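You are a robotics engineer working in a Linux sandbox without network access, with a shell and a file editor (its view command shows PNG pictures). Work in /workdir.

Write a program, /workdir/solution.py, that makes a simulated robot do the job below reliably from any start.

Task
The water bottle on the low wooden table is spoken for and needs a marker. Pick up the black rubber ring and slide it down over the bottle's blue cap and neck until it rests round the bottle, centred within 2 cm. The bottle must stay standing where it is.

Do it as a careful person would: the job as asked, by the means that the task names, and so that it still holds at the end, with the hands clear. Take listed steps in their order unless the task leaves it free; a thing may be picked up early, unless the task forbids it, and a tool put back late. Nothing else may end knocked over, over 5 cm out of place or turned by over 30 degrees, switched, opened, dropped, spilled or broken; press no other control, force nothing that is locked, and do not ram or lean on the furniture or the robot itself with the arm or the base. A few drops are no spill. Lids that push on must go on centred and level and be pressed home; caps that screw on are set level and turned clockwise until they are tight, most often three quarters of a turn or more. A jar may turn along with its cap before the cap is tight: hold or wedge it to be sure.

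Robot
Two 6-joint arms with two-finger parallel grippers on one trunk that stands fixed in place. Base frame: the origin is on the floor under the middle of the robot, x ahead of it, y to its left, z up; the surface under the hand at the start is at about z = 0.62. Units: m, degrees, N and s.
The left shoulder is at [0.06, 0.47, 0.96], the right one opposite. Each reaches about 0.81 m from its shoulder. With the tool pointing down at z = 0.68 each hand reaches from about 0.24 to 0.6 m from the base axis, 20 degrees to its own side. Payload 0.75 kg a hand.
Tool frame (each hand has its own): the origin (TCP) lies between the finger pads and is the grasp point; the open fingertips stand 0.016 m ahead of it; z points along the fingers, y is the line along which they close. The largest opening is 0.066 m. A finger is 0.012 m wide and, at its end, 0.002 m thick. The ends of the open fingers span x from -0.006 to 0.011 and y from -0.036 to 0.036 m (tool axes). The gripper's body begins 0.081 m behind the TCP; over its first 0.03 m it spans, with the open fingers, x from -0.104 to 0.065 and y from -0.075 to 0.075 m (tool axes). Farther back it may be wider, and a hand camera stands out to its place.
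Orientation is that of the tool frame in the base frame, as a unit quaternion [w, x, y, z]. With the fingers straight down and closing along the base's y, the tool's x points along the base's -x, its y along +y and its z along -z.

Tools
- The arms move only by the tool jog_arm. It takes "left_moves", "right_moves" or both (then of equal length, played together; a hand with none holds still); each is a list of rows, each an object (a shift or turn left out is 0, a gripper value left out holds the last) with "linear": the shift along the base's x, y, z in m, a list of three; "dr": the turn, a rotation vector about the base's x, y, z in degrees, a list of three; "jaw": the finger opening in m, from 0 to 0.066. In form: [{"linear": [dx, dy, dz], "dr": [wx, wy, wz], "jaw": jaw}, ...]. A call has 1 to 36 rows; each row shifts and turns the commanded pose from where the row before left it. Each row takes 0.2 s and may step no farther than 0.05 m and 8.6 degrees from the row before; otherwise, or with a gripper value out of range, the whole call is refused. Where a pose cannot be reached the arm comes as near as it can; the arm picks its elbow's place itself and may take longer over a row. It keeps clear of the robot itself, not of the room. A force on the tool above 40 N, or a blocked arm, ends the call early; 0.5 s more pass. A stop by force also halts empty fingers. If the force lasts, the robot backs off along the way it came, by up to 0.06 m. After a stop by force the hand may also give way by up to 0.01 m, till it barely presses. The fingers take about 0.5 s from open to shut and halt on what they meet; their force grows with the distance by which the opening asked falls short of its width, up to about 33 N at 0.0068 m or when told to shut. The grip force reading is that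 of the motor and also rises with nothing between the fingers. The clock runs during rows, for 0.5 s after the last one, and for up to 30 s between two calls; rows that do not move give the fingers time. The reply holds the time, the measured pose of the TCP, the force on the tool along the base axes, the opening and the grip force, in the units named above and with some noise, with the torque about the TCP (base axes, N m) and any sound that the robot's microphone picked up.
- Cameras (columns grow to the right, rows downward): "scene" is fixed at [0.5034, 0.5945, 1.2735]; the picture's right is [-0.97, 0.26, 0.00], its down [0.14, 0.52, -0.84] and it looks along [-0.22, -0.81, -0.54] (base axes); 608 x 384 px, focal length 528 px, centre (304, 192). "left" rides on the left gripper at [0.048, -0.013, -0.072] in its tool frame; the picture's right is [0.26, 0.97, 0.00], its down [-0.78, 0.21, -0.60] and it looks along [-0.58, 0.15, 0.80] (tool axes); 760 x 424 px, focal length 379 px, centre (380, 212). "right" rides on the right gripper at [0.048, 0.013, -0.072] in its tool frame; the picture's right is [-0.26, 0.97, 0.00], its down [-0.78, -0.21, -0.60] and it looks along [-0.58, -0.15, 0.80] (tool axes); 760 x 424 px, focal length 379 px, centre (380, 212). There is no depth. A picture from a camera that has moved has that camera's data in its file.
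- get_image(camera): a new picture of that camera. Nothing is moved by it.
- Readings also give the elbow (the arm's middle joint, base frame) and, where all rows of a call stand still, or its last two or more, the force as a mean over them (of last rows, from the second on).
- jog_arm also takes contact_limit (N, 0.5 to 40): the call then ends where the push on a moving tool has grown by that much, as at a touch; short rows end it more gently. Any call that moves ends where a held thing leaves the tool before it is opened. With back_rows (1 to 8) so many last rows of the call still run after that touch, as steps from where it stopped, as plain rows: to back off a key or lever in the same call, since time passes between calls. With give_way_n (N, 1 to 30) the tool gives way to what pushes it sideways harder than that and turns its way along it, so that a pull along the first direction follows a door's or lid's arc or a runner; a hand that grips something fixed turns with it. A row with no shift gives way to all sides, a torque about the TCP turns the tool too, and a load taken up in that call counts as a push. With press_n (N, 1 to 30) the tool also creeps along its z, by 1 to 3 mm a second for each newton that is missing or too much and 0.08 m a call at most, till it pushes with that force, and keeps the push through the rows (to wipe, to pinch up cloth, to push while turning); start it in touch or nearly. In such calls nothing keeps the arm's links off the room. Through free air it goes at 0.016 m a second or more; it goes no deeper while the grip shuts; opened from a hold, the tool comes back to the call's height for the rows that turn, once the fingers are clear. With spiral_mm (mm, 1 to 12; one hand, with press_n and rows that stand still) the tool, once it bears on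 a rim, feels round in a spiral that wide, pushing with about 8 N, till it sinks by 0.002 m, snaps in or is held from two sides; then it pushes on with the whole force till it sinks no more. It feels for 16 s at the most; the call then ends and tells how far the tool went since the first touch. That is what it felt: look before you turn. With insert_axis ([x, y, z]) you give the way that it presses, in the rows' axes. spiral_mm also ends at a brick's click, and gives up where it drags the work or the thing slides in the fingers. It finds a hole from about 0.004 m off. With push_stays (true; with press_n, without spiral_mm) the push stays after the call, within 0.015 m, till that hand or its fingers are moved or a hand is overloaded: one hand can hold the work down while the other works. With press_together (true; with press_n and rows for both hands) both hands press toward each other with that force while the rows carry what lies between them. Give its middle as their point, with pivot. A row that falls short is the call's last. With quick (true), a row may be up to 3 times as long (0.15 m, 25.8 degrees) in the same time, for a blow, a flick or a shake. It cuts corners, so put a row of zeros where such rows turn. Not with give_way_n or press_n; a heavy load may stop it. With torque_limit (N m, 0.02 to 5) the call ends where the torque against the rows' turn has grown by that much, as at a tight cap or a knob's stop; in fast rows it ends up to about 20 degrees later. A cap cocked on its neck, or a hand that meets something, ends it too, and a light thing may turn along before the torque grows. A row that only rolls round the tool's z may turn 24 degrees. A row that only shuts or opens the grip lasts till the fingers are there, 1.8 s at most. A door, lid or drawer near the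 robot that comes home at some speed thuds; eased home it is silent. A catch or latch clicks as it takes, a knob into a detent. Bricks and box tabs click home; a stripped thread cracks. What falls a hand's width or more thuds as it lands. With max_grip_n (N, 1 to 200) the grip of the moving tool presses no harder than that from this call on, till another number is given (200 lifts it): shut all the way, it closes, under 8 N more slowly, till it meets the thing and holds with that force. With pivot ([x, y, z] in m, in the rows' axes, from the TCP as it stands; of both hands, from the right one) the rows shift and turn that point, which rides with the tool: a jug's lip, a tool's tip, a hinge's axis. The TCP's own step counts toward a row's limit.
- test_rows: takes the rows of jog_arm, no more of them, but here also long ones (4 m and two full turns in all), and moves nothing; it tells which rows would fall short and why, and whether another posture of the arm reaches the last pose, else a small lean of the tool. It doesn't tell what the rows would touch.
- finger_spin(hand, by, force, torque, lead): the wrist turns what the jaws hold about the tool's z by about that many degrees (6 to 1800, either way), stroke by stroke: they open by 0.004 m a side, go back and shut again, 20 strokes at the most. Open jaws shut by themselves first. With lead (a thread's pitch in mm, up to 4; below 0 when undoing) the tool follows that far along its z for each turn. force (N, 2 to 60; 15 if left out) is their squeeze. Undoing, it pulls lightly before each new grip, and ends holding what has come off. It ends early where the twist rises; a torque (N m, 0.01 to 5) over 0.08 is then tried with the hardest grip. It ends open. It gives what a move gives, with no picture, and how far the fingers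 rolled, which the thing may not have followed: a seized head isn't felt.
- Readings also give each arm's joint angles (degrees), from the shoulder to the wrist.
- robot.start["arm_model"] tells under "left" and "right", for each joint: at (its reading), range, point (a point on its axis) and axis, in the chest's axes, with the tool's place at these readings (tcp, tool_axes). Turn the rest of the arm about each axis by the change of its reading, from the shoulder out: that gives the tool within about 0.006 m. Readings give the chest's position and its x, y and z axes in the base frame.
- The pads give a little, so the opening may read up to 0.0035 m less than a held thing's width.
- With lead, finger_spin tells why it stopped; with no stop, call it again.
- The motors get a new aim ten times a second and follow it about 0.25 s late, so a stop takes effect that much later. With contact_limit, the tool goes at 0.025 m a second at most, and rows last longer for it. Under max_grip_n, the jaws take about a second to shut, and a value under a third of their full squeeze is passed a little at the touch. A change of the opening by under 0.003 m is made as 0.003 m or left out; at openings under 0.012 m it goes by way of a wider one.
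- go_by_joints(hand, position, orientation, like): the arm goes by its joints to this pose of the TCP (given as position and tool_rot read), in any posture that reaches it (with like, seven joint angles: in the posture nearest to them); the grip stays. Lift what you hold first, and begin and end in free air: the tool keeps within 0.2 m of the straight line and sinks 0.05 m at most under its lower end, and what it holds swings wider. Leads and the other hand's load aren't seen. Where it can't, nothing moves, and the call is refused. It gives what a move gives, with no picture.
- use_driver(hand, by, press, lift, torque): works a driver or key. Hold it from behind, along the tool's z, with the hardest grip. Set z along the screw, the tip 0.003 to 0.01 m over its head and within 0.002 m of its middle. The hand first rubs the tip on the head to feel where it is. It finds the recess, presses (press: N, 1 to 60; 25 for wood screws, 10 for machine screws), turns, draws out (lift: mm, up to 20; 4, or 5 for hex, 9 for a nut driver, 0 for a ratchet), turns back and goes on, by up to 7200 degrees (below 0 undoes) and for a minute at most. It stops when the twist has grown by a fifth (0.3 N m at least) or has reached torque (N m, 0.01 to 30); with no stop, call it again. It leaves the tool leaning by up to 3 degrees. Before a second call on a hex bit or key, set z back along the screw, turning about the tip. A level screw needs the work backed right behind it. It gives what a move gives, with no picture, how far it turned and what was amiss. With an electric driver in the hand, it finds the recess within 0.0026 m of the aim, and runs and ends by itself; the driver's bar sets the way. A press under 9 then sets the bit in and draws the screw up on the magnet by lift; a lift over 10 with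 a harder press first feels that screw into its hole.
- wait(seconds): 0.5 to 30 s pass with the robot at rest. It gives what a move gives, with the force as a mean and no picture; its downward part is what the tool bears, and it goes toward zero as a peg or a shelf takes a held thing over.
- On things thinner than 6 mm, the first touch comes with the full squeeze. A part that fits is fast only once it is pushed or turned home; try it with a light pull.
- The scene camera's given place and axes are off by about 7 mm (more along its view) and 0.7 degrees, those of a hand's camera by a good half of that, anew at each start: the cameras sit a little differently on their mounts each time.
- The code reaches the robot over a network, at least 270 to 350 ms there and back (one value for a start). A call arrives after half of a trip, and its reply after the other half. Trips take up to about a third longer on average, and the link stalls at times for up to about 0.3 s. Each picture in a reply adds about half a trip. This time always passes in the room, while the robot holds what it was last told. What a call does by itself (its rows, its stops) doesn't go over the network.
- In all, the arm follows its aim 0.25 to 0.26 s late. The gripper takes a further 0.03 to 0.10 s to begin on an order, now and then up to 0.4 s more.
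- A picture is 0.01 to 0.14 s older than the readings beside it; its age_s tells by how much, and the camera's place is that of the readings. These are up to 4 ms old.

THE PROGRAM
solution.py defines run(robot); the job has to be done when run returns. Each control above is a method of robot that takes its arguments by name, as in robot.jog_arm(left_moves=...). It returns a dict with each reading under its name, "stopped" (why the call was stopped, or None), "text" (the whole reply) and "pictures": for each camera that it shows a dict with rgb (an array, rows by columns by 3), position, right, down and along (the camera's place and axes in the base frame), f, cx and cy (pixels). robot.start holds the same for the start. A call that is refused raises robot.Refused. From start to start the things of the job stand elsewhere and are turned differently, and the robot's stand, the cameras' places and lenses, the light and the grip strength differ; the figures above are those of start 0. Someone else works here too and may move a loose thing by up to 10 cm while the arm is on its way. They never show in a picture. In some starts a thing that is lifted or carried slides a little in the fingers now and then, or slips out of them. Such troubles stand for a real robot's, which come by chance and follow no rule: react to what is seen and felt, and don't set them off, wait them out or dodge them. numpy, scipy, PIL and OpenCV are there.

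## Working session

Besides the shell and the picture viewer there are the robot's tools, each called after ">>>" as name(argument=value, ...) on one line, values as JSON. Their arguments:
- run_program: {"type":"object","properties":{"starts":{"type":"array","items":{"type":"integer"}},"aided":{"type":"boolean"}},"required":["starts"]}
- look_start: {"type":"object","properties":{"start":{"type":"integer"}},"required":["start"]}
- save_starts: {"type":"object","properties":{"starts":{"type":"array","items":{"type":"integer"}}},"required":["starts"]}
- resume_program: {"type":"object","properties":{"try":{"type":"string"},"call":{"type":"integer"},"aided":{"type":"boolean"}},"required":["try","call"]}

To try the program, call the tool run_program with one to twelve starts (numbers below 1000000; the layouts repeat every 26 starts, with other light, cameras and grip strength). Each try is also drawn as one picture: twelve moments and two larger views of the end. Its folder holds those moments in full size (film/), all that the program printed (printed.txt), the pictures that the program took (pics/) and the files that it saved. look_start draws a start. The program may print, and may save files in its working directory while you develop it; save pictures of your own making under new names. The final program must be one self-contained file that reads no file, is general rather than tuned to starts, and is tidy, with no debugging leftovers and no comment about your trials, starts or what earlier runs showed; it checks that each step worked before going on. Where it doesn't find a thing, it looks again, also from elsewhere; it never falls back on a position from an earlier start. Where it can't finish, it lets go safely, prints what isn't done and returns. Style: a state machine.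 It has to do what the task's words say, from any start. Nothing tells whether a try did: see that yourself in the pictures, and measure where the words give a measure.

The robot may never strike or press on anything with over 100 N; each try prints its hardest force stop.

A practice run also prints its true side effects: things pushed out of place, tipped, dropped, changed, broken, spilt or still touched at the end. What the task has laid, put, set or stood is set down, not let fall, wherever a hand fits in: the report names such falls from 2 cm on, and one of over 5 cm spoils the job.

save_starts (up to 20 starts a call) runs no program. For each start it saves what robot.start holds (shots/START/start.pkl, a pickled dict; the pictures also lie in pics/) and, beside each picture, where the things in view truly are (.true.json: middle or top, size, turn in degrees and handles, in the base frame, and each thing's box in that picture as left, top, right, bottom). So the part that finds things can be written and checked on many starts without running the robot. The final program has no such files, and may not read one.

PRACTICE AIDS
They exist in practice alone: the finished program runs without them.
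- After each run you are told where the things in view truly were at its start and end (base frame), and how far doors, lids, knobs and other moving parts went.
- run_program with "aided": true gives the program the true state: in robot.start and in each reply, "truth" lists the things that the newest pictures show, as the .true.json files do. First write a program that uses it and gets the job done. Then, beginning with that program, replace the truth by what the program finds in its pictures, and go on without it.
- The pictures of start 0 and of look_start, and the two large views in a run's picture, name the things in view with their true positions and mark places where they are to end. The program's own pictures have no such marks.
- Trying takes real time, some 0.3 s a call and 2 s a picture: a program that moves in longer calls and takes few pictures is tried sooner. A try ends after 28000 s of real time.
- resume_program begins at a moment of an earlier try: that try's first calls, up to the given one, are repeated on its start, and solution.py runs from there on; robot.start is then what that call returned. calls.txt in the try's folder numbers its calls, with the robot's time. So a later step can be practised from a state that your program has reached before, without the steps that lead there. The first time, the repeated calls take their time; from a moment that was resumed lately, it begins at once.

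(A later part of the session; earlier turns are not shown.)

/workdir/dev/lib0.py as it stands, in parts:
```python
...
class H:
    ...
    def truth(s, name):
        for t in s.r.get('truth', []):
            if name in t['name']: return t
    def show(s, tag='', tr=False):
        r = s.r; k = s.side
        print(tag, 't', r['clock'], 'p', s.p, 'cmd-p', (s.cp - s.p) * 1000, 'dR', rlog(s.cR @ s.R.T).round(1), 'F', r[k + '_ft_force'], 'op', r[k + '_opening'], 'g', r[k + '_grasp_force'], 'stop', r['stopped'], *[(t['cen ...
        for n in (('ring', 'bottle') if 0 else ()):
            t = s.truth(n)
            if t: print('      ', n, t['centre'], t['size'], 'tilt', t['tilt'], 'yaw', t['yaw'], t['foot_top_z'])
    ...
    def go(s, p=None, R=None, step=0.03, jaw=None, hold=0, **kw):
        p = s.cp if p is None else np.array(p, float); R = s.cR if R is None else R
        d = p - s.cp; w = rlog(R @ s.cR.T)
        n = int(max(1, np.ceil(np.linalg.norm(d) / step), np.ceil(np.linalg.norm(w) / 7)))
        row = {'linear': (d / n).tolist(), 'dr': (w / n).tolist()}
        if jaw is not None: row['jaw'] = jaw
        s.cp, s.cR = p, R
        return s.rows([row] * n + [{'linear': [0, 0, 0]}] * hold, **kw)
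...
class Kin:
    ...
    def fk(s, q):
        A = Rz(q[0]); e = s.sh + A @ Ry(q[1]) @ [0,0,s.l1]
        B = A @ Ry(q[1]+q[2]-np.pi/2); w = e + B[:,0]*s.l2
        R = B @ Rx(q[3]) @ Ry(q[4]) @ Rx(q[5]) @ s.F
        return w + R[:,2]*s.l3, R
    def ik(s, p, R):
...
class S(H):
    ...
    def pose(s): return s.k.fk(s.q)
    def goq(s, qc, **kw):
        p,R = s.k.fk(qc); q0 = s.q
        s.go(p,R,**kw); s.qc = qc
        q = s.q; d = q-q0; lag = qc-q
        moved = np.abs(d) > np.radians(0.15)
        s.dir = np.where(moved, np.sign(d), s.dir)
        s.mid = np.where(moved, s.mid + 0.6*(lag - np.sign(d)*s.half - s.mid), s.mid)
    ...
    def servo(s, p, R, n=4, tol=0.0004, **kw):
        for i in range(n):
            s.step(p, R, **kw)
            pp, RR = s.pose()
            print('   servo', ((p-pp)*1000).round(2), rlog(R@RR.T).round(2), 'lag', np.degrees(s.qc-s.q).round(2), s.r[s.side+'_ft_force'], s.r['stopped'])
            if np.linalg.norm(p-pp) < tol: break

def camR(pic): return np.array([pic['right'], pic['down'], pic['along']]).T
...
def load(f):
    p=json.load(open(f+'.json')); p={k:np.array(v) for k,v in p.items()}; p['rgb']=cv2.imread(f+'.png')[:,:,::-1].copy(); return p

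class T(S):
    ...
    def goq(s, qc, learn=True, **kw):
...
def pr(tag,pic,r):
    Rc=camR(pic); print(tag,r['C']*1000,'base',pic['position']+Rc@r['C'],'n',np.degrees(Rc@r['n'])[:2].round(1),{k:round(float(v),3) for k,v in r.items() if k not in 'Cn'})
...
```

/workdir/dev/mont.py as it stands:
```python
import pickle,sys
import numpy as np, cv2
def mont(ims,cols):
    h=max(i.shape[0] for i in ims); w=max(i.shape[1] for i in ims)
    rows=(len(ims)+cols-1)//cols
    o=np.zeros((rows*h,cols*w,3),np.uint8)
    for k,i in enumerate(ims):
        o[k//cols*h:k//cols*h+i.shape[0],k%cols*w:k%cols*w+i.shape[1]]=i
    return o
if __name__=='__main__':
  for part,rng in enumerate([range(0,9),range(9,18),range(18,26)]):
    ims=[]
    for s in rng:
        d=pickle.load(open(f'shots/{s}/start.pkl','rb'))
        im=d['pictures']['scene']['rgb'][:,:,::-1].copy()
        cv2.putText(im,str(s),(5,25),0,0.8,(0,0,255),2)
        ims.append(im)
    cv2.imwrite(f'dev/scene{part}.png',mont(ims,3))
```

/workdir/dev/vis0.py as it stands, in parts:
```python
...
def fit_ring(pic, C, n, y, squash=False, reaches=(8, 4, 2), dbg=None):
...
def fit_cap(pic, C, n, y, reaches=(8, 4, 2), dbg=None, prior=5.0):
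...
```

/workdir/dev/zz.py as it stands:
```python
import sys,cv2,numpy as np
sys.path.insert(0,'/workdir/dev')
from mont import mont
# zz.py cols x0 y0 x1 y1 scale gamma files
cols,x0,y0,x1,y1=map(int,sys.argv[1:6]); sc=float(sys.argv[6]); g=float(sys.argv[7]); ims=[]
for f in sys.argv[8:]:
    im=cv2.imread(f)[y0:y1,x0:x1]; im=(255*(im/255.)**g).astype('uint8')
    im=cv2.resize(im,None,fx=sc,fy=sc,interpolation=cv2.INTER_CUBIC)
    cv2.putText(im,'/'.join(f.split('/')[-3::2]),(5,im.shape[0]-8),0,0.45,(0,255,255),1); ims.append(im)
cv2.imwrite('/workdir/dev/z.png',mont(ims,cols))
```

```bash
cd /workdir; cat runs/014_start11/printed.txt | cut -c1-230 | head -32; cat runs/014_start11/calls.txt | tail -20; python3 dev/zz.py 3 280 0 520 220 2.2 0.7 $(ls runs/014_start11/pics/*left.png | sed -n 4,9p)
```

```text
   servo [ 2.9  -2.69  0.9 ] [-0.13 -0.24  0.21] lag [-0.24  0.83 -2.24  0.5   0.92 -0.61] [-9.8, 16.6, 7.5] None
   servo [-0.48  0.08  0.99] [-0.2   0.13 -0.1 ] lag [ 0.14  0.45 -1.57  0.14  0.79 -0.01] [-6.9, 11.4, 7.5] None
ring [ 11.2265 -49.2503 138.1564] base [0.3506 0.0147 0.6146] n [-0.2 -2.1] {'sq': -0.0, 'sx': -0.0, 'good': 1.0, 'rms': 0.253}
off [0.0057 0.002  0.0207] ring-tip [ 0.0041  0.0062 -0.0464]
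   servo [ 1.85  0.14 -0.2 ] [ 0.31 -0.12  0.22] lag [ 0.17  0.84 -2.35  0.58  1.42 -0.52] [-12.2, 18.5, 8.3] None
   servo [-0.36  0.33  1.4 ] [0.38 0.01 0.12] lag [ 0.06  0.67 -2.31  0.73  1.83 -0.52] [-13.5, 19.3, 8.7] None
   servo [-1.48  2.66 -2.3 ] [-0.01  0.32  0.25] lag [-0.14 -1.7  -1.4   0.14  0.69 -0.12] [-5.3, 8.1, -3.7] None
ring [  4.2695 -35.418  118.7683] base [0.3507 0.014  0.615 ] n [ 0.3 -2.3] {'sq': 0.0, 'sx': 0.0, 'good': 1.0, 'rms': 0.27}
off [0.0056 0.0019 0.0201] ring-tip [-0.0019  0.0036 -0.0225]
   servo [ 0.64 -0.5   0.25] [ 0.   -0.16 -0.26] lag [ 0.07  0.75 -1.83  0.29  0.82 -0.02] [-6.7, 10.8, 7.6] None
   servo [ 0.74 -0.22  1.24] [ 0.1  -0.1  -0.13] lag [ 0.09  0.63 -1.82  0.41  1.03 -0.12] [-2.7, 2.8, 5.4] None
   servo [ 0.65 -0.13  1.23] [ 0.12 -0.09 -0.13] lag [ 0.09  0.63 -1.81  0.4   1.12 -0.12] [-3.4, 2.7, 5.8] None
ring [  3.5364 -23.2353 110.2065] base [0.351  0.0135 0.6151] n [ 0.4 -2.3] {'sq': 0.0, 'sx': 0.0, 'good': 0.994, 'rms': 0.28}
off [0.0057 0.002  0.0207] ring-tip [ 0.0002  0.0005 -0.0081]
   servo [ 1.53 -1.96  2.12] [-0.07 -0.21 -0.14] lag [ 0.08  0.77 -2.25  0.4   1.24 -0.12] [-8.4, 14.2, 8.6] None
   servo [ 1.53 -1.96  2.12] [-0.07 -0.21 -0.14] lag [ 0.08  0.77 -2.25  0.4   1.24 -0.12] [-9.3, 12.9, 8.6] None
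   servo [ 1.53 -1.96  2.12] [-0.07 -0.21 -0.14] lag [ 0.08  0.77 -2.25  0.4   1.24 -0.12] [-10.2, 14.2, 9.1] None
down t 24.5 p [0.3495 0.011  0.6386] cmd-p [ 5.4325 -5.274   2.2507] dR [-0.1 -0.5 -0.2] F [-11.3, 17.0, 9.5] op 0.044 g 0.2 stop None ([0.346, 0.005, 0.623], 0) ([0.42, 0.41, 0.733], 0)
[-1.9586  2.6383  2.5231]
down t 25.8 p [0.3495 0.0109 0.6368] cmd-p [ 5.3978 -5.1201  2.5443] dR [-0.1 -0.5 -0.2] F [-11.4, 17.1, 9.5] op 0.044 g 0.0 stop None ([0.346, 0.005, 0.623], 0) ([0.42, 0.41, 0.733], 0)
[-1.9544  2.5343  0.7141]
down t 27.3 p [0.3495 0.0107 0.6356] cmd-p [ 5.363  -4.8662  2.238 ] dR [-0.1 -0.5 -0.2] F [-11.0, 17.2, 10.6] op 0.044 g 0.0 stop None ([0.346, 0.005, 0.623], 0) ([0.42, 0.41, 0.733], 0)
[-1.9739  2.3712 -0.4621]
down t 28.6 p [0.3498 0.0106 0.6345] cmd-p [ 5.0281 -4.712   1.8319] dR [-0.1 -0.5 -0.1] F [-12.1, 16.4, 11.9] op 0.044 g 0.1 stop None ([0.346, 0.005, 0.623], 0) ([0.42, 0.41, 0.733], 0)
[-1.6731  2.2575 -1.5432]
ring [  2.7417 -15.61   104.4484] base [0.351  0.0132 0.6152] n [ 0.4 -2.4] {'sq': 0.0, 'sx': 0.0, 'good': 0.978, 'rms': 0.307}
ring-tip [ 1.3124 -1.5128  1.2042]
grip t 31.2 p [0.3522 0.011  0.6347] cmd-p [ 2.6281 -5.112   1.6319] dR [-0.2 -0.1 -0. ] F [-5.4, 9.0, 9.3] op 0.0316 g 0.1 stop None ([0.348, 0.005, 0.623], 0) ([0.42, 0.41, 0.733], 0)
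ring [  2.4286 -15.3486 100.9633] base [0.3519 0.0148 0.6178] n [ 1.4 -2.4] {'sq': 0.137, 'sx': -0.027, 'good': 0.911, 'rms': 0.336}
   servo [ 2.69 -3.29  7.41] [-0.47 -0.27  0.03] lag [ 0.14 -2.2  -1.    0.2   1.28 -0.32] [10.1, -19.0, -13.5] None
lift t 33.1 p [0.3495 0.0143 0.6473] cmd-p [  8.9503 -10.5614  25.1204] dR [-1.6 -1.2  0.4] F [10.1, -19.0, -13.5] op 0.0319 g 0.8 stop None ([0.346, 0.009, 0.635], 0) ([0.42, 0.41, 0.733], 0)
ring [  2.6511 -16.7009 111.1223] base [0.3532 0.0155 0.6219] n [ 1.2 -2.6] {'sq': 0.047, 'sx': 0.074, 'good': 0.944, 'rms': 0.275}
13 19.8 s get_image
14 21.1 s jog_arm
15 22.1 s jog_arm
16 23.3 s jog_arm
17 24.5 s jog_arm
18 25.8 s jog_arm
19 27.3 s jog_arm
20 28.6 s jog_arm
21 28.9 s get_image
22 31.2 s jog_arm
23 31.5 s get_image
24 33.1 s jog_arm
25 33.5 s get_image
26 36.6 s jog_arm
27 37.0 s get_image
28 40.4 s jog_arm
29 41.5 s jog_arm
30 42.6 s jog_arm
31 43.7 s jog_arm
32 44.0 s get_image
```

View /workdir/dev/z.png

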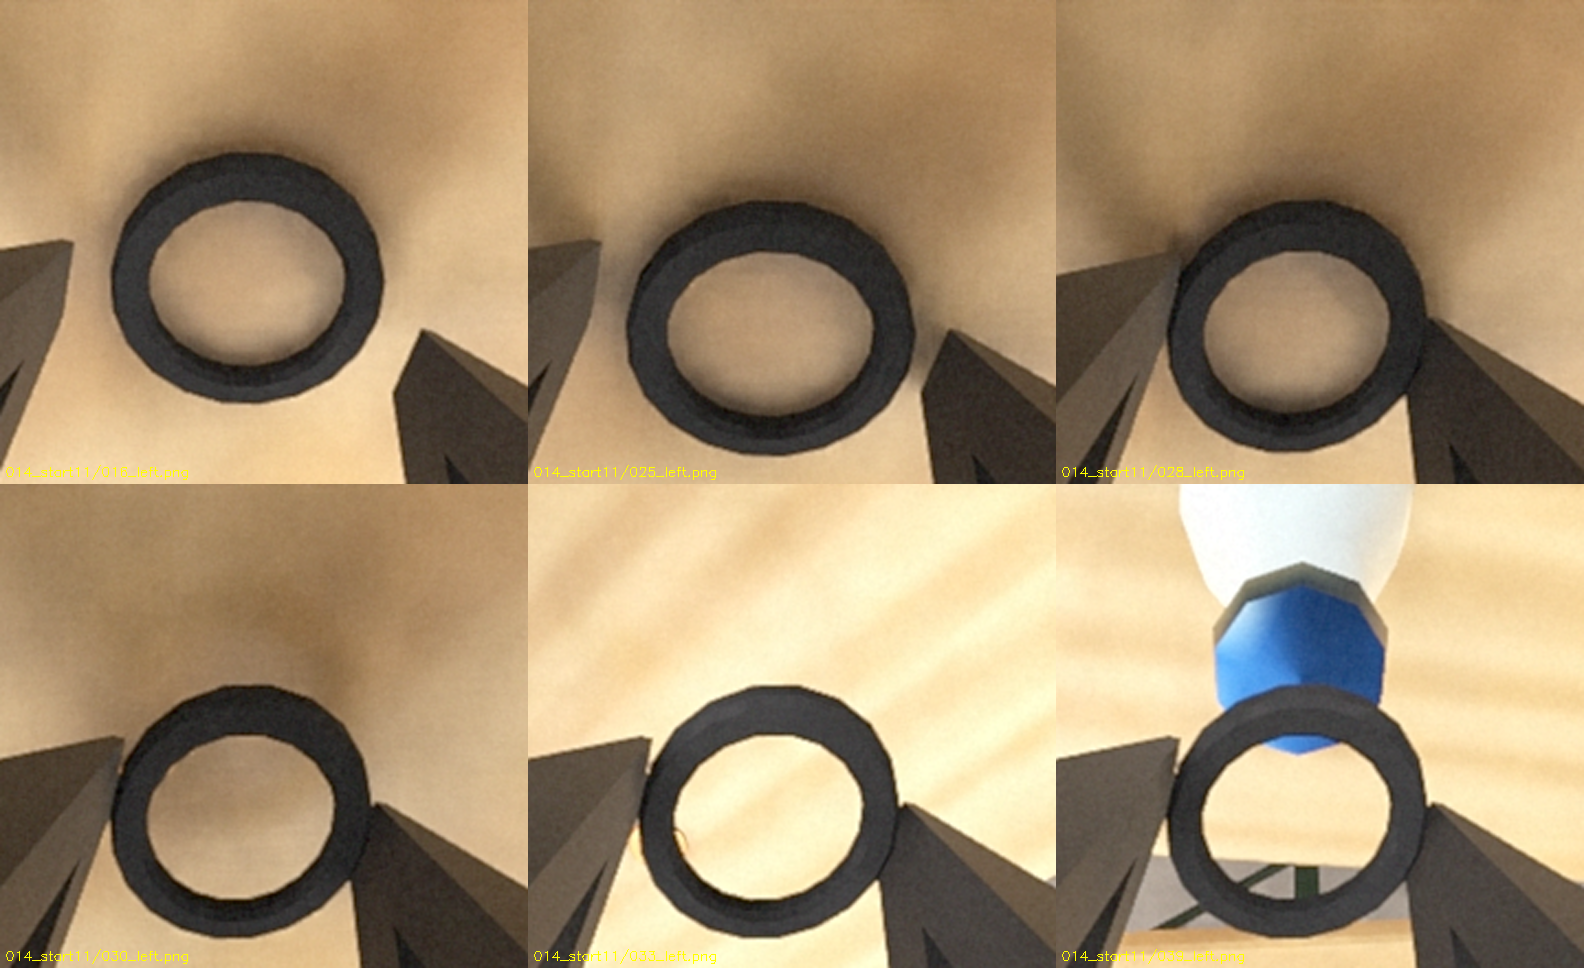

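```bash
cd /workdir; cat > dev/e8.py <<'EOF'
def run(robot):
    h = T(robot, 'left')
    h.lag = np.radians([[-0.15,-1.55,-0.98,-0.3,0.05,-0.3],[0.15,0.6,-0.22,0.3,0.2,0.3]])
    h.qc = h.q + np.radians([-0.11,-1.41,-0.98,0.2,0.09,0.08]); h.cp,h.cR = h.k.fk(h.qc)
    p,R=h.pose()
    pic=h.pic('left'); Rc=camR(pic)
    ring=fit_ring(pic,np.array([2.5,-15.8,104.5])/1000,Rc.T@[0,0,1],Y,1,reaches=(10,6,3,2)); pr('ring',pic,ring)
    capb=np.array([0.420,0.4125,0.8415]); n=np.array([0,0,1.])
    def look(first=False):
        nonlocal ring,capb,n
        pic=h.pic('left'); Rc=camR(pic)
        ring=fit_ring(pic,ring['C'],ring['n'],Y,1); pr('ring',pic,ring)
        cap=fit_cap(pic,Rc.T@(capb-pic['position']),Rc.T@n,Y,reaches=(14,8,4,2) if first else (4,2)); pr('cap',pic,cap)
        if cap['good']>0.5: 
            capb=pic['position']+Rc@cap['C']
            if first: n=Rc@cap['n']
        d=capb-pic['position']-Rc@ring['C']
        print('cap-ring',(d-n*(d@n))*1000,d@n*1000, h.truth('ring')['centre'],h.truth('ring')['tilt'],h.truth('bottle')['centre'])
        return d
    for dz in (0.025,0.018,0.012,0.009,0.007,0.0055,0.004):
        d=look(dz>0.02)
        p,_=h.pose(); tgt=p+d
        h.servo(tgt+n*dz, R, n=1, hold=1)
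    look()
    h.go(jaw=0.044,hold=6); h.show('open',True)
    look()
    print(h.truth('ring'))
EOF
cat dev/lib0.py dev/vis0.py dev/e8.py > solution.py
```

```text
(no output)
```

>>> resume_program(try="runs/014_start11", call=31, aided=true)

```text
start 11: the program ran to its end; ended at 63 s after 18 calls; force stops 0; side effects: none; picture: runs/015_start11/film.png
truly, at the start (base frame, m): rubber sealing ring middle [0.346, 0.005, 0.623], turned 155.0 degrees; water bottle middle [0.42, 0.41, 0.733], turned 156.0 degrees; copper washer middle [0.46, -0.076, 0.622], turned 90.0 degrees
truly, at the end (base frame, m): rubber sealing ring middle [0.422, 0.41, 0.848], turned -160.0 degrees; water bottle middle [0.42, 0.41, 0.733], turned 157.0 degrees
2.65335610384653 [0.417, 0.409, 0.862] 1 [0.42, 0.41, 0.733]
   servo [1.41 0.29 0.84] [-0.09 -0.38  0.46] lag [ 0.24  0.77 -0.69  0.08  0.39 -0.12] [-3.2, -1.2, 4.8] None
ring [  2.3935 -15.3689 102.5401] base [0.4148 0.4127 0.8538] n [ 2.8 -1.4] {'sq': 0.123, 'sx': 0.0, 'good': 0.833, 'rms': 0.551}
cap [  2.8467 -20.1769 110.7062] base [0.4164 0.4134 0.8445] n [0.2 0.5] {'good': 0.512, 'rms': 0.123}
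cap-ring [ 1.8121  0.3363 -0.0422] -9.305711311533974 [0.416, 0.409, 0.858] 0 [0.42, 0.41, 0.733]
   servo [0.48 0.52 0.32] [ 0.09 -0.31  0.24] lag [ 0.16  0.67 -0.5   0.28  0.19 -0.67] [-2.8, -1.1, 5.3] None
ring [  2.3159 -15.193  101.5496] base [0.4153 0.4128 0.8522] n [ 3.4 -1.7] {'sq': 0.134, 'sx': 0.0, 'good': 0.761, 'rms': 0.49}
cap [  2.554  -19.3283 108.0399] base [0.4163 0.4132 0.8446] n [-0.3 -1.6] {'good': 0.488, 'rms': 0.148}
cap-ring [ 1.2639  0.2942 -0.0275] -7.684561539214946 [0.417, 0.41, 0.855] 0 [0.42, 0.41, 0.733]
   servo [ 0.   -0.6   0.29] [-0.11 -0.18 -0.11] lag [ 0.1   0.59 -0.5   0.2   0.07 -0.19] [-4.7, 0.0, 4.9] None
ring [  2.3606 -15.2948 102.0909] base [0.4168 0.4135 0.849 ] n [ 2.7 -1.8] {'sq': 0.133, 'sx': 0.0, 'good': 0.722, 'rms': 0.494}
cap [  1.9796 -18.8131 105.9384] base [0.4166 0.4132 0.8438] n [-1.  -2.1] {'good': 0.422, 'rms': 0.176}
cap-ring [-0.2766 -0.3124 -0.0034] -4.484137585107838 [0.419, 0.41, 0.853] 1 [0.42, 0.41, 0.733]
   servo [-1.71  0.19 -1.37] [-0.01  0.31 -0.08] lag [ 0.13 -1.5  -0.38  0.21  0.15 -0.19] [12.5, -4.2, -4.2] None
ring [  2.405  -15.3337 102.3805] base [0.4188 0.4131 0.8499] n [ 2.1 -1.3] {'sq': 0.126, 'sx': 0.0, 'good': 0.661, 'rms': 0.6}
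cap [  2.5141 -20.6045 104.9383] base [0.4165 0.413  0.8445] n [-0.  -0.7] {'good': 0.56, 'rms': 0.133}
cap-ring [-2.1584 -0.2545  0.0533] -5.441655137487507 [0.42, 0.41, 0.854] 1 [0.42, 0.41, 0.733]
open t 62.5 p [0.4206 0.4107 0.8678] cmd-p [ 4.2999  0.5297 11.1287] dR [-0.2 -1.7  0.1] F [2.5, 0.1, 0.6] op 0.044 g 0.1 stop None ([0.422, 0.41, 0.848], 12) ([0.42, 0.41, 0.733], 0)
ring [  2.2088 -18.7356 112.8603] base [0.4232 0.4135 0.8398] n [11.2 -1.2] {'sq': -0.022, 'sx': 0.0, 'good': 0.7, 'rms': 0.668}
cap [  2.509  -20.9299 104.8683] base [0.4163 0.4131 0.8444] n [-5.6 -1.1] {'good': 0.524, 'rms': 0.331}
cap-ring [-7.0127 -0.2024  0.1976] 4.417989239468157 [0.422, 0.41, 0.848] 12 [0.42, 0.41, 0.733]
{'name': 'rubber sealing ring', 'centre': [0.422, 0.41, 0.848], 'size': [0.036, 0.036, 0.005], 'yaw': -160.0, 'tilt': 12, 'foot_top_z': [0.841, 0.856]}
```

```bash
cd /workdir; d=$(ls -d runs/* | tail -1); cat $d/printed.txt | cut -c1-200; tail -22 $d/calls.txt | tr '\n' ';'; python3 dev/zz.py 3 280 0 520 220 2.2 0.7 $(ls $d/pics/*left.png | tail -6)
```

```text
ring [  2.5338 -15.838  105.0496] base [0.4208 0.4126 0.8806] n [ 0.5 -0.1] {'sq': 0.095, 'sx': 0.0, 'good': 0.85, 'rms': 0.417}
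ring [  2.5515 -15.8774 105.2599] base [0.4209 0.4126 0.8805] n [0.3 0. ] {'sq': 0.092, 'sx': 0.0, 'good': 0.861, 'rms': 0.42}
cap [  3.6612 -42.1384 128.2278] base [0.4158 0.4136 0.8459] n [ 1.7 -2. ] {'good': 0.857, 'rms': 0.137}
cap-ring [-4.1057 -0.239   0.1069] -34.659003277360306 [0.421, 0.409, 0.887] 1 [0.42, 0.41, 0.733]
   servo [ 0.01 -0.39 -0.05] [0.   0.37 0.3 ] lag [-0.19  0.82 -0.53  0.09  0.51 -0.02] [3.1, 0.6, 7.1] None
ring [  2.5285 -15.8228 105.0687] base [0.4165 0.4127 0.8711] n [ 0.2 -0.2] {'sq': 0.095, 'sx': 0.0, 'good': 0.839, 'rms': 0.41}
cap [  3.3449 -33.1278 124.0588] base [0.4158 0.4136 0.8454] n [ 1.5 -1.8] {'good': 0.845, 'rms': 0.112}
cap-ring [ 0.0298  0.0103 -0.0037] -25.703320585393854 [0.417, 0.409, 0.877] 1 [0.42, 0.41, 0.733]
   servo [-0.09  0.56 -1.39] [0.02 0.3  0.35] lag [ 0.24  0.88 -0.53  0.1   0.49 -0.02] [2.4, -1.8, 7.7] None
ring [  2.4723 -15.579  103.8203] base [0.4157 0.4125 0.8658] n [ 1.5 -0.7] {'sq': 0.107, 'sx': 0.0, 'good': 0.828, 'rms': 0.582}
cap [  3.2535 -28.7357 119.412 ] base [0.4158 0.4134 0.8454] n [ 1.9 -1.9] {'good': 0.798, 'rms': 0.128}
cap-ring [ 0.7428  0.2137 -0.0167] -20.40047590670096 [0.417, 0.409, 0.871] 1 [0.42, 0.41, 0.733]
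   servo [0.2  0.61 0.21] [0.02 0.15 0.38] lag [ 0.25  0.88 -0.67  0.1   0.7  -0.02] [-0.1, -1.0, 5.0] None
ring [  2.4335 -15.485  103.2727] base [0.4157 0.4125 0.8572] n [ 1.7 -0.9] {'sq': 0.114, 'sx': 0.0, 'good': 0.8, 'rms': 0.553}
cap [  3.2788 -23.1695 113.3569] base [0.4163 0.4134 0.8446] n [ 0.6 -0.9] {'good': 0.571, 'rms': 0.121}
cap-ring [ 1.0218  0.5408 -0.0125] -12.65335610384653 [0.417, 0.409, 0.862] 1 [0.42, 0.41, 0.733]
   servo [1.41 0.29 0.84] [-0.09 -0.38  0.46] lag [ 0.24  0.77 -0.69  0.08  0.39 -0.12] [-3.2, -1.2, 4.8] None
ring [  2.3935 -15.3689 102.5401] base [0.4148 0.4127 0.8538] n [ 2.8 -1.4] {'sq': 0.123, 'sx': 0.0, 'good': 0.833, 'rms': 0.551}
cap [  2.8467 -20.1769 110.7062] base [0.4164 0.4134 0.8445] n [0.2 0.5] {'good': 0.512, 'rms': 0.123}
cap-ring [ 1.8121  0.3363 -0.0422] -9.305711311533974 [0.416, 0.409, 0.858] 0 [0.42, 0.41, 0.733]
   servo [0.48 0.52 0.32] [ 0.09 -0.31  0.24] lag [ 0.16  0.67 -0.5   0.28  0.19 -0.67] [-2.8, -1.1, 5.3] None
ring [  2.3159 -15.193  101.5496] base [0.4153 0.4128 0.8522] n [ 3.4 -1.7] {'sq': 0.134, 'sx': 0.0, 'good': 0.761, 'rms': 0.49}
cap [  2.554  -19.3283 108.0399] base [0.4163 0.4132 0.8446] n [-0.3 -1.6] {'good': 0.488, 'rms': 0.148}
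cap-ring [ 1.2639  0.2942 -0.0275] -7.684561539214946 [0.417, 0.41, 0.855] 0 [0.42, 0.41, 0.733]
   servo [ 0.   -0.6   0.29] [-0.11 -0.18 -0.11] lag [ 0.1   0.59 -0.5   0.2   0.07 -0.19] [-4.7, 0.0, 4.9] None
ring [  2.3606 -15.2948 102.0909] base [0.4168 0.4135 0.849 ] n [ 2.7 -1.8] {'sq': 0.133, 'sx': 0.0, 'good': 0.722, 'rms': 0.494}
cap [  1.9796 -18.8131 105.9384] base [0.4166 0.4132 0.8438] n [-1.  -2.1] {'good': 0.422, 'rms': 0.176}
cap-ring [-0.2766 -0.3124 -0.0034] -4.484137585107838 [0.419, 0.41, 0.853] 1 [0.42, 0.41, 0.733]
   servo [-1.71  0.19 -1.37] [-0.01  0.31 -0.08] lag [ 0.13 -1.5  -0.38  0.21  0.15 -0.19] [12.5, -4.2, -4.2] None
ring [  2.405  -15.3337 102.3805] base [0.4188 0.4131 0.8499] n [ 2.1 -1.3] {'sq': 0.126, 'sx': 0.0, 'good': 0.661, 'rms': 0.6}
cap [  2.5141 -20.6045 104.9383] base [0.4165 0.413  0.8445] n [-0.  -0.7] {'good': 0.56, 'rms': 0.133}
cap-ring [-2.1584 -0.2545  0.0533] -5.441655137487507 [0.42, 0.41, 0.854] 1 [0.42, 0.41, 0.733]
open t 62.5 p [0.4206 0.4107 0.8678] cmd-p [ 4.2999  0.5297 11.1287] dR [-0.2 -1.7  0.1] F [2.5, 0.1, 0.6] op 0.044 g 0.1 stop None ([0.422, 0.41, 0.848], 12) ([0.42, 0.41, 0.733], 0)
ring [  2.2088 -18.7356 112.8603] base [0.4232 0.4135 0.8398] n [11.2 -1.2] {'sq': -0.022, 'sx': 0.0, 'good': 0.7, 'rms': 0.668}
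cap [  2.509  -20.9299 104.8683] base [0.4163 0.4131 0.8444] n [-5.6 -1.1] {'good': 0.524, 'rms': 0.331}
cap-ring [-7.0127 -0.2024  0.1976] 4.417989239468157 [0.422, 0.41, 0.848] 12 [0.42, 0.41, 0.733]
{'name': 'rubber sealing ring', 'centre': [0.422, 0.41, 0.848], 'size': [0.036, 0.036, 0.005], 'yaw': -160.0, 'tilt': 12, 'foot_top_z': [0.841, 0.856]}
28 40.4 s jog_arm;29 41.5 s jog_arm;30 42.6 s jog_arm;31 43.7 s jog_arm;32 44.0 s get_image;33 44.7 s get_image;34 46.4 s jog_arm;35 46.8 s get_image;36 48.5 s jog_arm;37 48.9 s get_image;38 50.5 s jog_arm;39 50.8 s get_image;40 52.5 s jog_arm;41 52.8 s get_image;42 54.5 s jog_arm;43 54.9 s get_image;44 56.5 s jog_arm;45 56.9 s get_image;46 58.6 s jog_arm;47 59.0 s get_image;48 62.5 s jog_arm;49 62.9 s get_image;
```

View /workdir/dev/z.png

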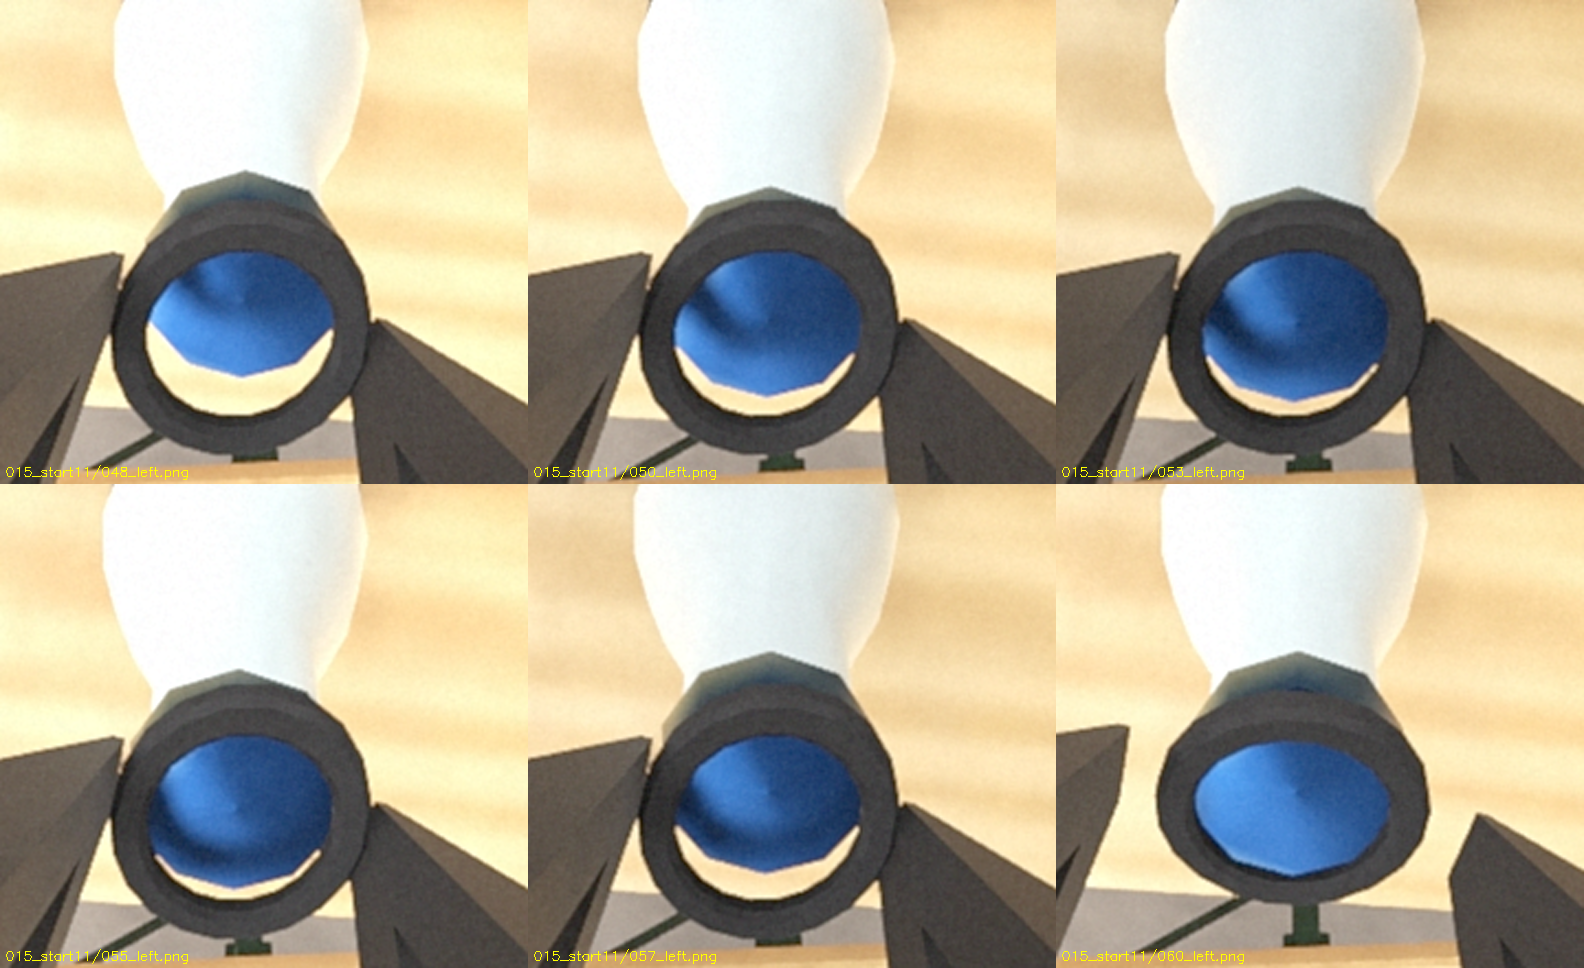

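```bash
cd /workdir; sed -i 's/^CAP_TOP, CAP_LOW, CAP_H = .*/CAP_TOP, CAP_LOW, CAP_H = 0.0143, 0.0153, 0.0077/' dev/vis0.py
cat > dev/e8.py <<'EOF'
def run(robot):
    h = T(robot, 'left')
    h.lag = np.radians([[-0.2,-1.55,-0.98,-0.3,0.05,-0.3],[0.2,0.75,-0.5,0.3,0.4,0.3]])
    h.qc = h.q + np.radians([-0.11,-1.41,-0.98,0.2,0.09,0.08]); h.cp,h.cR = h.k.fk(h.qc)
    p,R=h.pose()
    pic=h.pic('left'); Rc=camR(pic)
    ring=fit_ring(pic,np.array([2.5,-15.8,104.5])/1000,Rc.T@[0,0,1],Y,1,reaches=(10,6,3,2)); pr('ring',pic,ring)
    capb=np.array([0.420,0.4125,0.839]); n=np.array([0,0,1.])
    def look(first=False):
        nonlocal ring,capb,n
        pic=h.pic('left'); Rc=camR(pic)
        cap=fit_cap(pic,Rc.T@(capb-pic['position']),Rc.T@n,Y,reaches=(14,8,4,2) if first else (4,2)); pr('cap',pic,cap)
        if cap['good']>0.7: 
            capb=pic['position']+Rc@cap['C']
            if first: n=Rc@ring['n']
        d=capb-pic['position']-Rc@ring['C']
        print('cap-ring',(d-n*(d@n))*1000,d@n*1000, h.truth('ring')['centre'],h.truth('ring')['tilt'],h.truth('bottle')['centre'])
        return d
    for dz in (0.028,0.020,0.014,0.010,0.007,0.005,0.0035):
        d=look(dz>0.025)
        p,_=h.pose(); tgt=p+d
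        h.servo(tgt+n*dz, R, n=1, hold=1)
    look()
    h.go(jaw=0.044,hold=6); h.show('open',True)
    look()
    print(h.truth('ring'))
EOF
cat dev/lib0.py dev/vis0.py dev/e8.py > solution.py
```

```text
(no output)
```

>>> resume_program(try="runs/014_start11", call=31, aided=true)

```text
start 11: the program ran to its end; ended at 63 s after 18 calls; force stops 0; side effects: none; picture: runs/016_start11/film.png
truly, at the start (base frame, m): rubber sealing ring middle [0.346, 0.005, 0.623], turned 155.0 degrees; water bottle middle [0.42, 0.41, 0.733], turned 156.0 degrees; copper washer middle [0.46, -0.076, 0.622], turned 90.0 degrees
truly, at the end (base frame, m): rubber sealing ring middle [0.419, 0.409, 0.849], turned -158.0 degrees; water bottle middle [0.42, 0.41, 0.733], turned 157.0 degrees
705  0.5246  0.0003] -27.3698049619102 [0.421, 0.41, 0.873] 1 [0.42, 0.41, 0.733]
   servo [0.14 0.6  0.05] [0.08 0.25 0.29] lag [ 0.25  0.79 -0.61  0.19  0.59 -0.22] [3.1, -1.7, 7.3] None
cap [  2.4736 -28.2903 120.3681] base [0.4191 0.4137 0.8395] n [ 1.9 -1.3] {'good': 0.774, 'rms': 0.154}
cap-ring [ 0.3708  0.0639 -0.0034] -19.31465303583821 [0.419, 0.41, 0.865] 1 [0.42, 0.41, 0.733]
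   servo [ 0.24 -0.35  0.58] [ 0.03 -0.23  0.02] lag [ 0.18  0.62 -0.48  0.2   0.34 -0.47] [-1.3, -0.7, 5.1] None
cap [  2.2045 -24.4321 116.1342] base [0.4194 0.4136 0.8393] n [ 1.2 -0.9] {'good': 0.643, 'rms': 0.145}
cap-ring [ 0.1546 -0.1378 -0.0019] -13.451628276850991 [0.419, 0.41, 0.86] 1 [0.42, 0.41, 0.733]
   servo [-1.03  0.36 -1.68] [ 0.18  0.06 -0.23] lag [-0.26  0.72 -0.24  0.3   0.1  -0.27] [2.4, -0.1, 6.5] None
cap [  2.9695 -24.3524 114.2583] base [0.4195 0.4136 0.8392] n [ 1.5 -0.3] {'good': 0.679, 'rms': 0.149}
cap-ring [-1.1643  0.4919  0.0014] -11.814657172821898 [0.42, 0.41, 0.858] 1 [0.42, 0.41, 0.733]
   servo [-1.88  0.87 -0.93] [ 0.21  0.08 -0.19] lag [-0.22  0.56 -0.11  0.54  0.02 -0.27] [3.2, -0.5, 6.1] None
cap [  2.7532 -22.7091 111.5947] base [0.4195 0.4132 0.8383] n [-3.4 -4.1] {'good': 0.536, 'rms': 0.296}
cap-ring [-1.6384  0.5904  0.0031] -7.888973679255366 [0.421, 0.41, 0.854] 1 [0.42, 0.41, 0.733]
   servo [-0.73 -0.08 -0.56] [ 0.18  0.02 -0.23] lag [-0.32  0.58 -0.08  0.52 -0.03 -0.27] [2.9, 0.3, 7.9] None
cap [  2.8244 -20.0845 110.1406] base [0.4196 0.4136 0.8388] n [ 0.3 -0.3] {'good': 0.452, 'rms': 0.151}
cap-ring [-0.6989  0.4276  0.0009] -5.552131222278389 [0.42, 0.41, 0.852] 1 [0.42, 0.41, 0.733]
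   servo [-0.06  0.71  0.18] [ 0.2   0.01 -0.09] lag [-0.19  0.56 -0.13  0.55  0.07 -0.37] [2.7, -0.8, 6.9] None
cap [  2.6144 -17.5538 107.1835] base [0.4193 0.4135 0.8406] n [ 4.5 -3.2] {'good': 0.345, 'rms': 0.21}
cap-ring [-0.3314  0.2817  0.0003] -3.449756685860102 [0.419, 0.41, 0.85] 0 [0.42, 0.41, 0.733]
open t 62.2 p [0.4196 0.4106 0.8635] cmd-p [-0.2216  0.2713 -2.9195] dR [ 0.5  0.4 -0.2] F [2.4, 0.3, 1.0] op 0.044 g 0.1 stop None ([0.419, 0.409, 0.849], 4) ([0.42, 0.41, 0.733], 0)
cap [  2.8714 -17.4439 106.8672] base [0.4191 0.4137 0.8408] n [5.8 3.8] {'good': 0.356, 'rms': 0.408}
cap-ring [-0.3319  0.28    0.0003] -3.349765099783292 [0.419, 0.409, 0.849] 4 [0.42, 0.41, 0.733]
{'name': 'rubber sealing ring', 'centre': [0.419, 0.409, 0.849], 'size': [0.036, 0.036, 0.005], 'yaw': -158.0, 'tilt': 4, 'foot_top_z': [0.845, 0.853]}
```

```bash
cd /workdir; d=$(ls -d runs/* | tail -1); cat $d/printed.txt | cut -c1-200; tail -6 $d/calls.txt | tr '\n' ';'; python3 dev/zz.py 3 280 0 520 220 2.2 0.7 $(ls $d/pics/*left.png | tail -3)
```

```text
ring [  2.5554 -15.9219 105.5268] base [0.421  0.4126 0.8802] n [0.2 0. ] {'sq': 0.09, 'sx': 0.0, 'good': 0.867, 'rms': 0.408}
cap [  3.8888 -44.6285 135.7634] base [0.4187 0.4141 0.8386] n [ 1.6 -2. ] {'good': 0.869, 'rms': 0.146}
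cap-ring [-2.1644  1.5397 -0.0003] -41.62597966520163 [0.421, 0.409, 0.887] 1 [0.42, 0.41, 0.733]
   servo [-1.73  0.46  0.08] [0.05 0.29 0.22] lag [ 0.22  0.61 -0.34  0.17  0.33 -0.22] [3.0, -1.0, 7.0] None
cap [  3.0641 -34.9371 125.2698] base [0.4192 0.4137 0.839 ] n [ 1.9 -1.8] {'good': 0.869, 'rms': 0.109}
cap-ring [-1.4705  0.5246  0.0003] -27.3698049619102 [0.421, 0.41, 0.873] 1 [0.42, 0.41, 0.733]
   servo [0.14 0.6  0.05] [0.08 0.25 0.29] lag [ 0.25  0.79 -0.61  0.19  0.59 -0.22] [3.1, -1.7, 7.3] None
cap [  2.4736 -28.2903 120.3681] base [0.4191 0.4137 0.8395] n [ 1.9 -1.3] {'good': 0.774, 'rms': 0.154}
cap-ring [ 0.3708  0.0639 -0.0034] -19.31465303583821 [0.419, 0.41, 0.865] 1 [0.42, 0.41, 0.733]
   servo [ 0.24 -0.35  0.58] [ 0.03 -0.23  0.02] lag [ 0.18  0.62 -0.48  0.2   0.34 -0.47] [-1.3, -0.7, 5.1] None
cap [  2.2045 -24.4321 116.1342] base [0.4194 0.4136 0.8393] n [ 1.2 -0.9] {'good': 0.643, 'rms': 0.145}
cap-ring [ 0.1546 -0.1378 -0.0019] -13.451628276850991 [0.419, 0.41, 0.86] 1 [0.42, 0.41, 0.733]
   servo [-1.03  0.36 -1.68] [ 0.18  0.06 -0.23] lag [-0.26  0.72 -0.24  0.3   0.1  -0.27] [2.4, -0.1, 6.5] None
cap [  2.9695 -24.3524 114.2583] base [0.4195 0.4136 0.8392] n [ 1.5 -0.3] {'good': 0.679, 'rms': 0.149}
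cap-ring [-1.1643  0.4919  0.0014] -11.814657172821898 [0.42, 0.41, 0.858] 1 [0.42, 0.41, 0.733]
   servo [-1.88  0.87 -0.93] [ 0.21  0.08 -0.19] lag [-0.22  0.56 -0.11  0.54  0.02 -0.27] [3.2, -0.5, 6.1] None
cap [  2.7532 -22.7091 111.5947] base [0.4195 0.4132 0.8383] n [-3.4 -4.1] {'good': 0.536, 'rms': 0.296}
cap-ring [-1.6384  0.5904  0.0031] -7.888973679255366 [0.421, 0.41, 0.854] 1 [0.42, 0.41, 0.733]
   servo [-0.73 -0.08 -0.56] [ 0.18  0.02 -0.23] lag [-0.32  0.58 -0.08  0.52 -0.03 -0.27] [2.9, 0.3, 7.9] None
cap [  2.8244 -20.0845 110.1406] base [0.4196 0.4136 0.8388] n [ 0.3 -0.3] {'good': 0.452, 'rms': 0.151}
cap-ring [-0.6989  0.4276  0.0009] -5.552131222278389 [0.42, 0.41, 0.852] 1 [0.42, 0.41, 0.733]
   servo [-0.06  0.71  0.18] [ 0.2   0.01 -0.09] lag [-0.19  0.56 -0.13  0.55  0.07 -0.37] [2.7, -0.8, 6.9] None
cap [  2.6144 -17.5538 107.1835] base [0.4193 0.4135 0.8406] n [ 4.5 -3.2] {'good': 0.345, 'rms': 0.21}
cap-ring [-0.3314  0.2817  0.0003] -3.449756685860102 [0.419, 0.41, 0.85] 0 [0.42, 0.41, 0.733]
open t 62.2 p [0.4196 0.4106 0.8635] cmd-p [-0.2216  0.2713 -2.9195] dR [ 0.5  0.4 -0.2] F [2.4, 0.3, 1.0] op 0.044 g 0.1 stop None ([0.419, 0.409, 0.849], 4) ([0.42, 0.41, 0.733], 0)
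cap [  2.8714 -17.4439 106.8672] base [0.4191 0.4137 0.8408] n [5.8 3.8] {'good': 0.356, 'rms': 0.408}
cap-ring [-0.3319  0.28    0.0003] -3.349765099783292 [0.419, 0.409, 0.849] 4 [0.42, 0.41, 0.733]
{'name': 'rubber sealing ring', 'centre': [0.419, 0.409, 0.849], 'size': [0.036, 0.036, 0.005], 'yaw': -158.0, 'tilt': 4, 'foot_top_z': [0.845, 0.853]}
44 56.4 s jog_arm;45 56.8 s get_image;46 58.3 s jog_arm;47 58.7 s get_image;48 62.2 s jog_arm;49 62.7 s get_image;
```

View /workdir/dev/z.png

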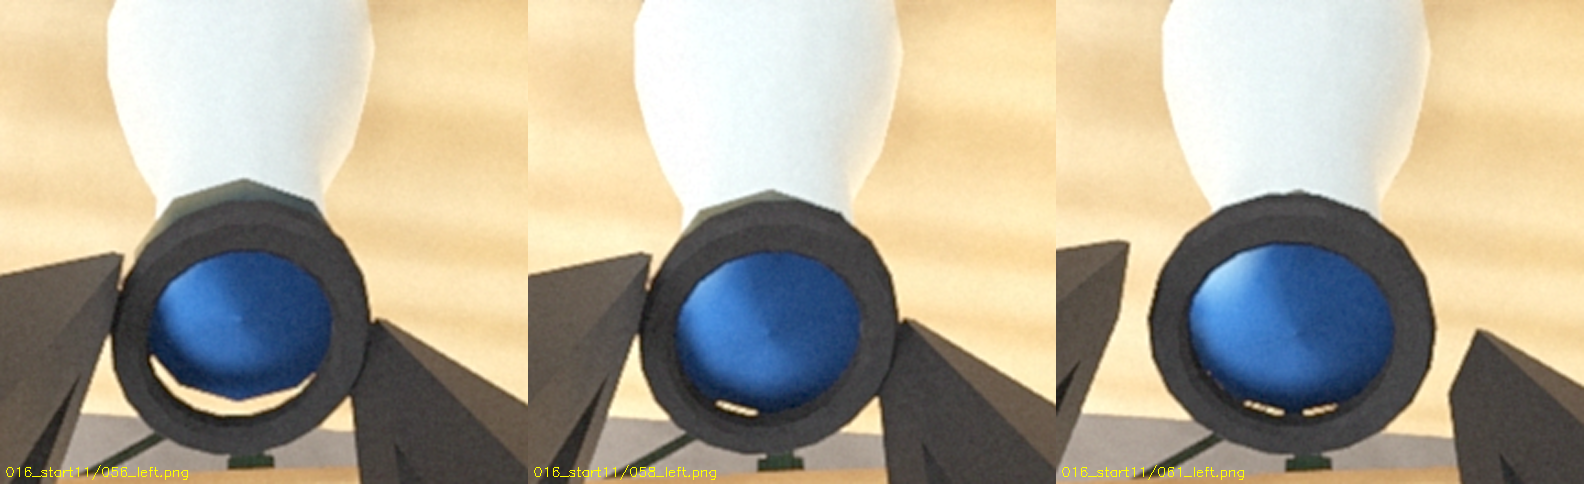

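```bash
cd /workdir; python3 - <<'EOF'
import json,glob
s=set()
for f in glob.glob('shots/*/pics/*scene.true.json'):
    for t in json.load(open(f))['things']: s.add((t['name'],tuple(t['size'])))
print(s)
EOF
cat > dev/e9.py <<'EOF'
def run(robot):
    h = T(robot, 'left')
    h.lag = np.radians([[-0.2,-1.55,-0.98,-0.3,0.0,-0.3],[0.2,0.6,-0.15,0.4,0.2,0.3]])
    h.qc = h.q + np.radians([-0.19,0.56,-0.13,0.55,0.07,-0.37]); h.cp,h.cR = h.k.fk(h.qc)
    p,R=h.pose()
    h.servo(p+[0,0,0.016], R, n=1)
    h.go(jaw=0.0315,hold=3)
    for dz in (0.012,0.009,0.007,0.0055):
        h.servo(p+[0,0,dz], R, n=1,hold=1); h.show('dn',True)
    h.pic('left')
    def jac(q):
        p0,_=h.k.fk(q); return np.array([(h.k.fk(q+1e-5*e)[0]-p0)/1e-5 for e in np.eye(6)]).T
    for i in range(14):
        pp,RR=h.pose(); e=(p-pp)*[1,1,0]
        qt=h.k.ik(pp+e,R)
        dq=np.radians([0,0.27,0.13,0,0.0,0])+0.8*(qt-h.q)
        h.goq(h.qc+dq,learn=False,hold=1); h.show('push',True); print('   lag',np.degrees(h.qc-h.q).round(2))
        if h.r['stopped']: break
        if i%4==3: h.pic('left')
    h.pic('left'); h.pic('scene')
    for a in (20,-40,20):
        h.r=robot.jog_arm(left_moves=[{'dr':[0,0,a/5]}]*5, pivot=(0.014*R[:,2]).tolist()); h.show('twist',True)
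    h.pic('left')
    h.r=robot.jog_arm(left_moves=[{'linear':[0.001,0,0.006]}]*8); h.pic('left'); h.show('up',True)
EOF
cat dev/lib0.py dev/vis0.py dev/e9.py > solution.py
```

```text
{('rubber sealing ring', (0.036, 0.036, 0.005)), ('water bottle', (0.06, 0.057, 0.227)), ('copper washer', (0.032, 0.032, 0.003))}
```

>>> resume_program(try="runs/016_start11", call=48, aided=true)

```text
start 11: the program ran to its end; ended at 99 s after 29 calls; force stops 1, the hardest at 40 N; side effects: none; picture: runs/017_start11/film.png
truly, at the start (base frame, m): rubber sealing ring middle [0.346, 0.005, 0.623], turned 155.0 degrees; water bottle middle [0.42, 0.41, 0.733], turned 156.0 degrees; copper washer middle [0.46, -0.076, 0.622], turned 90.0 degrees
truly, at the end (base frame, m): rubber sealing ring middle [0.419, 0.409, 0.848], turned -156.0 degrees; water bottle middle [0.421, 0.409, 0.733], turned 159.0 degrees
23]
push t 80.9 p [0.4195 0.4109 0.8667] cmd-p [ -8.3671   0.5954 -16.8021] dR [0.5 3.1 0. ] F [4.2, 1.6, 26.6] op 0.0319 g 0.5 stop None ([0.419, 0.41, 0.849], 9) ([0.42, 0.41, 0.734], 0)
   lag [-0.11  2.31  0.52 -0.07  0.21 -0.13]
push t 82.2 p [0.419  0.4115 0.8666] cmd-p [ -9.1514  -0.0589 -18.912 ] dR [ 0.5  3.3 -0.2] F [-2.9, 2.2, 29.0] op 0.0319 g 0.2 stop None ([0.419, 0.41, 0.848], 10) ([0.42, 0.41, 0.734], 0)
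   lag [-0.23  2.62  0.57 -0.09  0.13 -0.04]
push t 84.3 p [0.419  0.4114 0.8666] cmd-p [-10.0605  -0.4834 -21.1375] dR [ 0.5  3.6 -0.4] F [2.8, 1.6, 33.1] op 0.0319 g 0.1 stop None ([0.419, 0.41, 0.848], 10) ([0.42, 0.41, 0.734], 0)
   lag [-0.32  2.94  0.65 -0.11  0.05  0.06]
push t 85.6 p [0.4195 0.4115 0.8665] cmd-p [-11.4837  -1.029  -23.2565] dR [ 0.6  4.1 -0.4] F [-2.5, 3.3, 34.8] op 0.0319 g 0.3 stop None ([0.419, 0.41, 0.848], 10) ([0.42, 0.41, 0.734], 0)
   lag [-0.43  3.24  0.7  -0.13  0.15  0.06]
push t 86.8 p [0.4195 0.4115 0.8665] cmd-p [-12.8271  -1.5317 -25.4392] dR [ 0.7  4.5 -0.5] F [2.5, 3.7, 38.7] op 0.0319 g 0.1 stop None ([0.419, 0.41, 0.848], 11) ([0.42, 0.41, 0.734], 0)
   lag [-0.51  3.56  0.76 -0.24  0.19  0.07]
STOP stopped in row 2 (left hand): the force on the tool passed its limit at 40 N (the readings are from after the stop); the commanded pose is now the measured one
push t 88.3 p [0.4196 0.4114 0.8665] cmd-p [-14.2875  -1.9467 -27.6104] dR [ 0.6  5.  -0.4] F [1.5, 0.3, 4.1] op 0.0321 g 0.8 stop stopped in row 2 (left hand): the force on the tool passed its limit at 40 N (the readings are from after the stop); the commanded pose is now the measured one ([0.42, 0.41, 0.848], 11) ([0.421, 0.41, 0.734], 0)
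   lag [-0.56  3.89  0.79 -0.36  0.32  0.09]
twist t 91.3 p [0.4181 0.4113 0.8674] cmd-p [-12.7875  -1.8467 -28.5104] dR [ -0.3   5.1 -20.1] F [-11.5, 3.4, -1.8] op 0.0319 g 0.2 stop None ([0.419, 0.409, 0.848], 10) ([0.421, 0.409, 0.734], 0)
twist t 93.3 p [0.4205 0.4105 0.8676] cmd-p [-15.1875  -1.0467 -28.7104] dR [ 1.5  4.7 19.4] F [4.8, -2.8, 2.6] op 0.0319 g 0.0 stop None ([0.419, 0.409, 0.848], 10) ([0.421, 0.409, 0.733], 0)
twist t 95.2 p [0.4208 0.4116 0.8672] cmd-p [-15.4875  -2.1467 -28.3104] dR [ 0.8  5.2 -0.2] F [-2.4, 1.1, 0.0] op 0.0319 g 0.1 stop None ([0.419, 0.409, 0.848], 10) ([0.421, 0.409, 0.733], 0)
up t 98.2 p [0.4249 0.411  0.9029] cmd-p [-19.5875  -1.5467 -64.0104] dR [ 0.3  3.3 -0.3] F [0.0, -2.2, -9.7] op 0.0319 g 0.0 stop None ([0.419, 0.409, 0.848], 10) ([0.421, 0.409, 0.733], 0)
```

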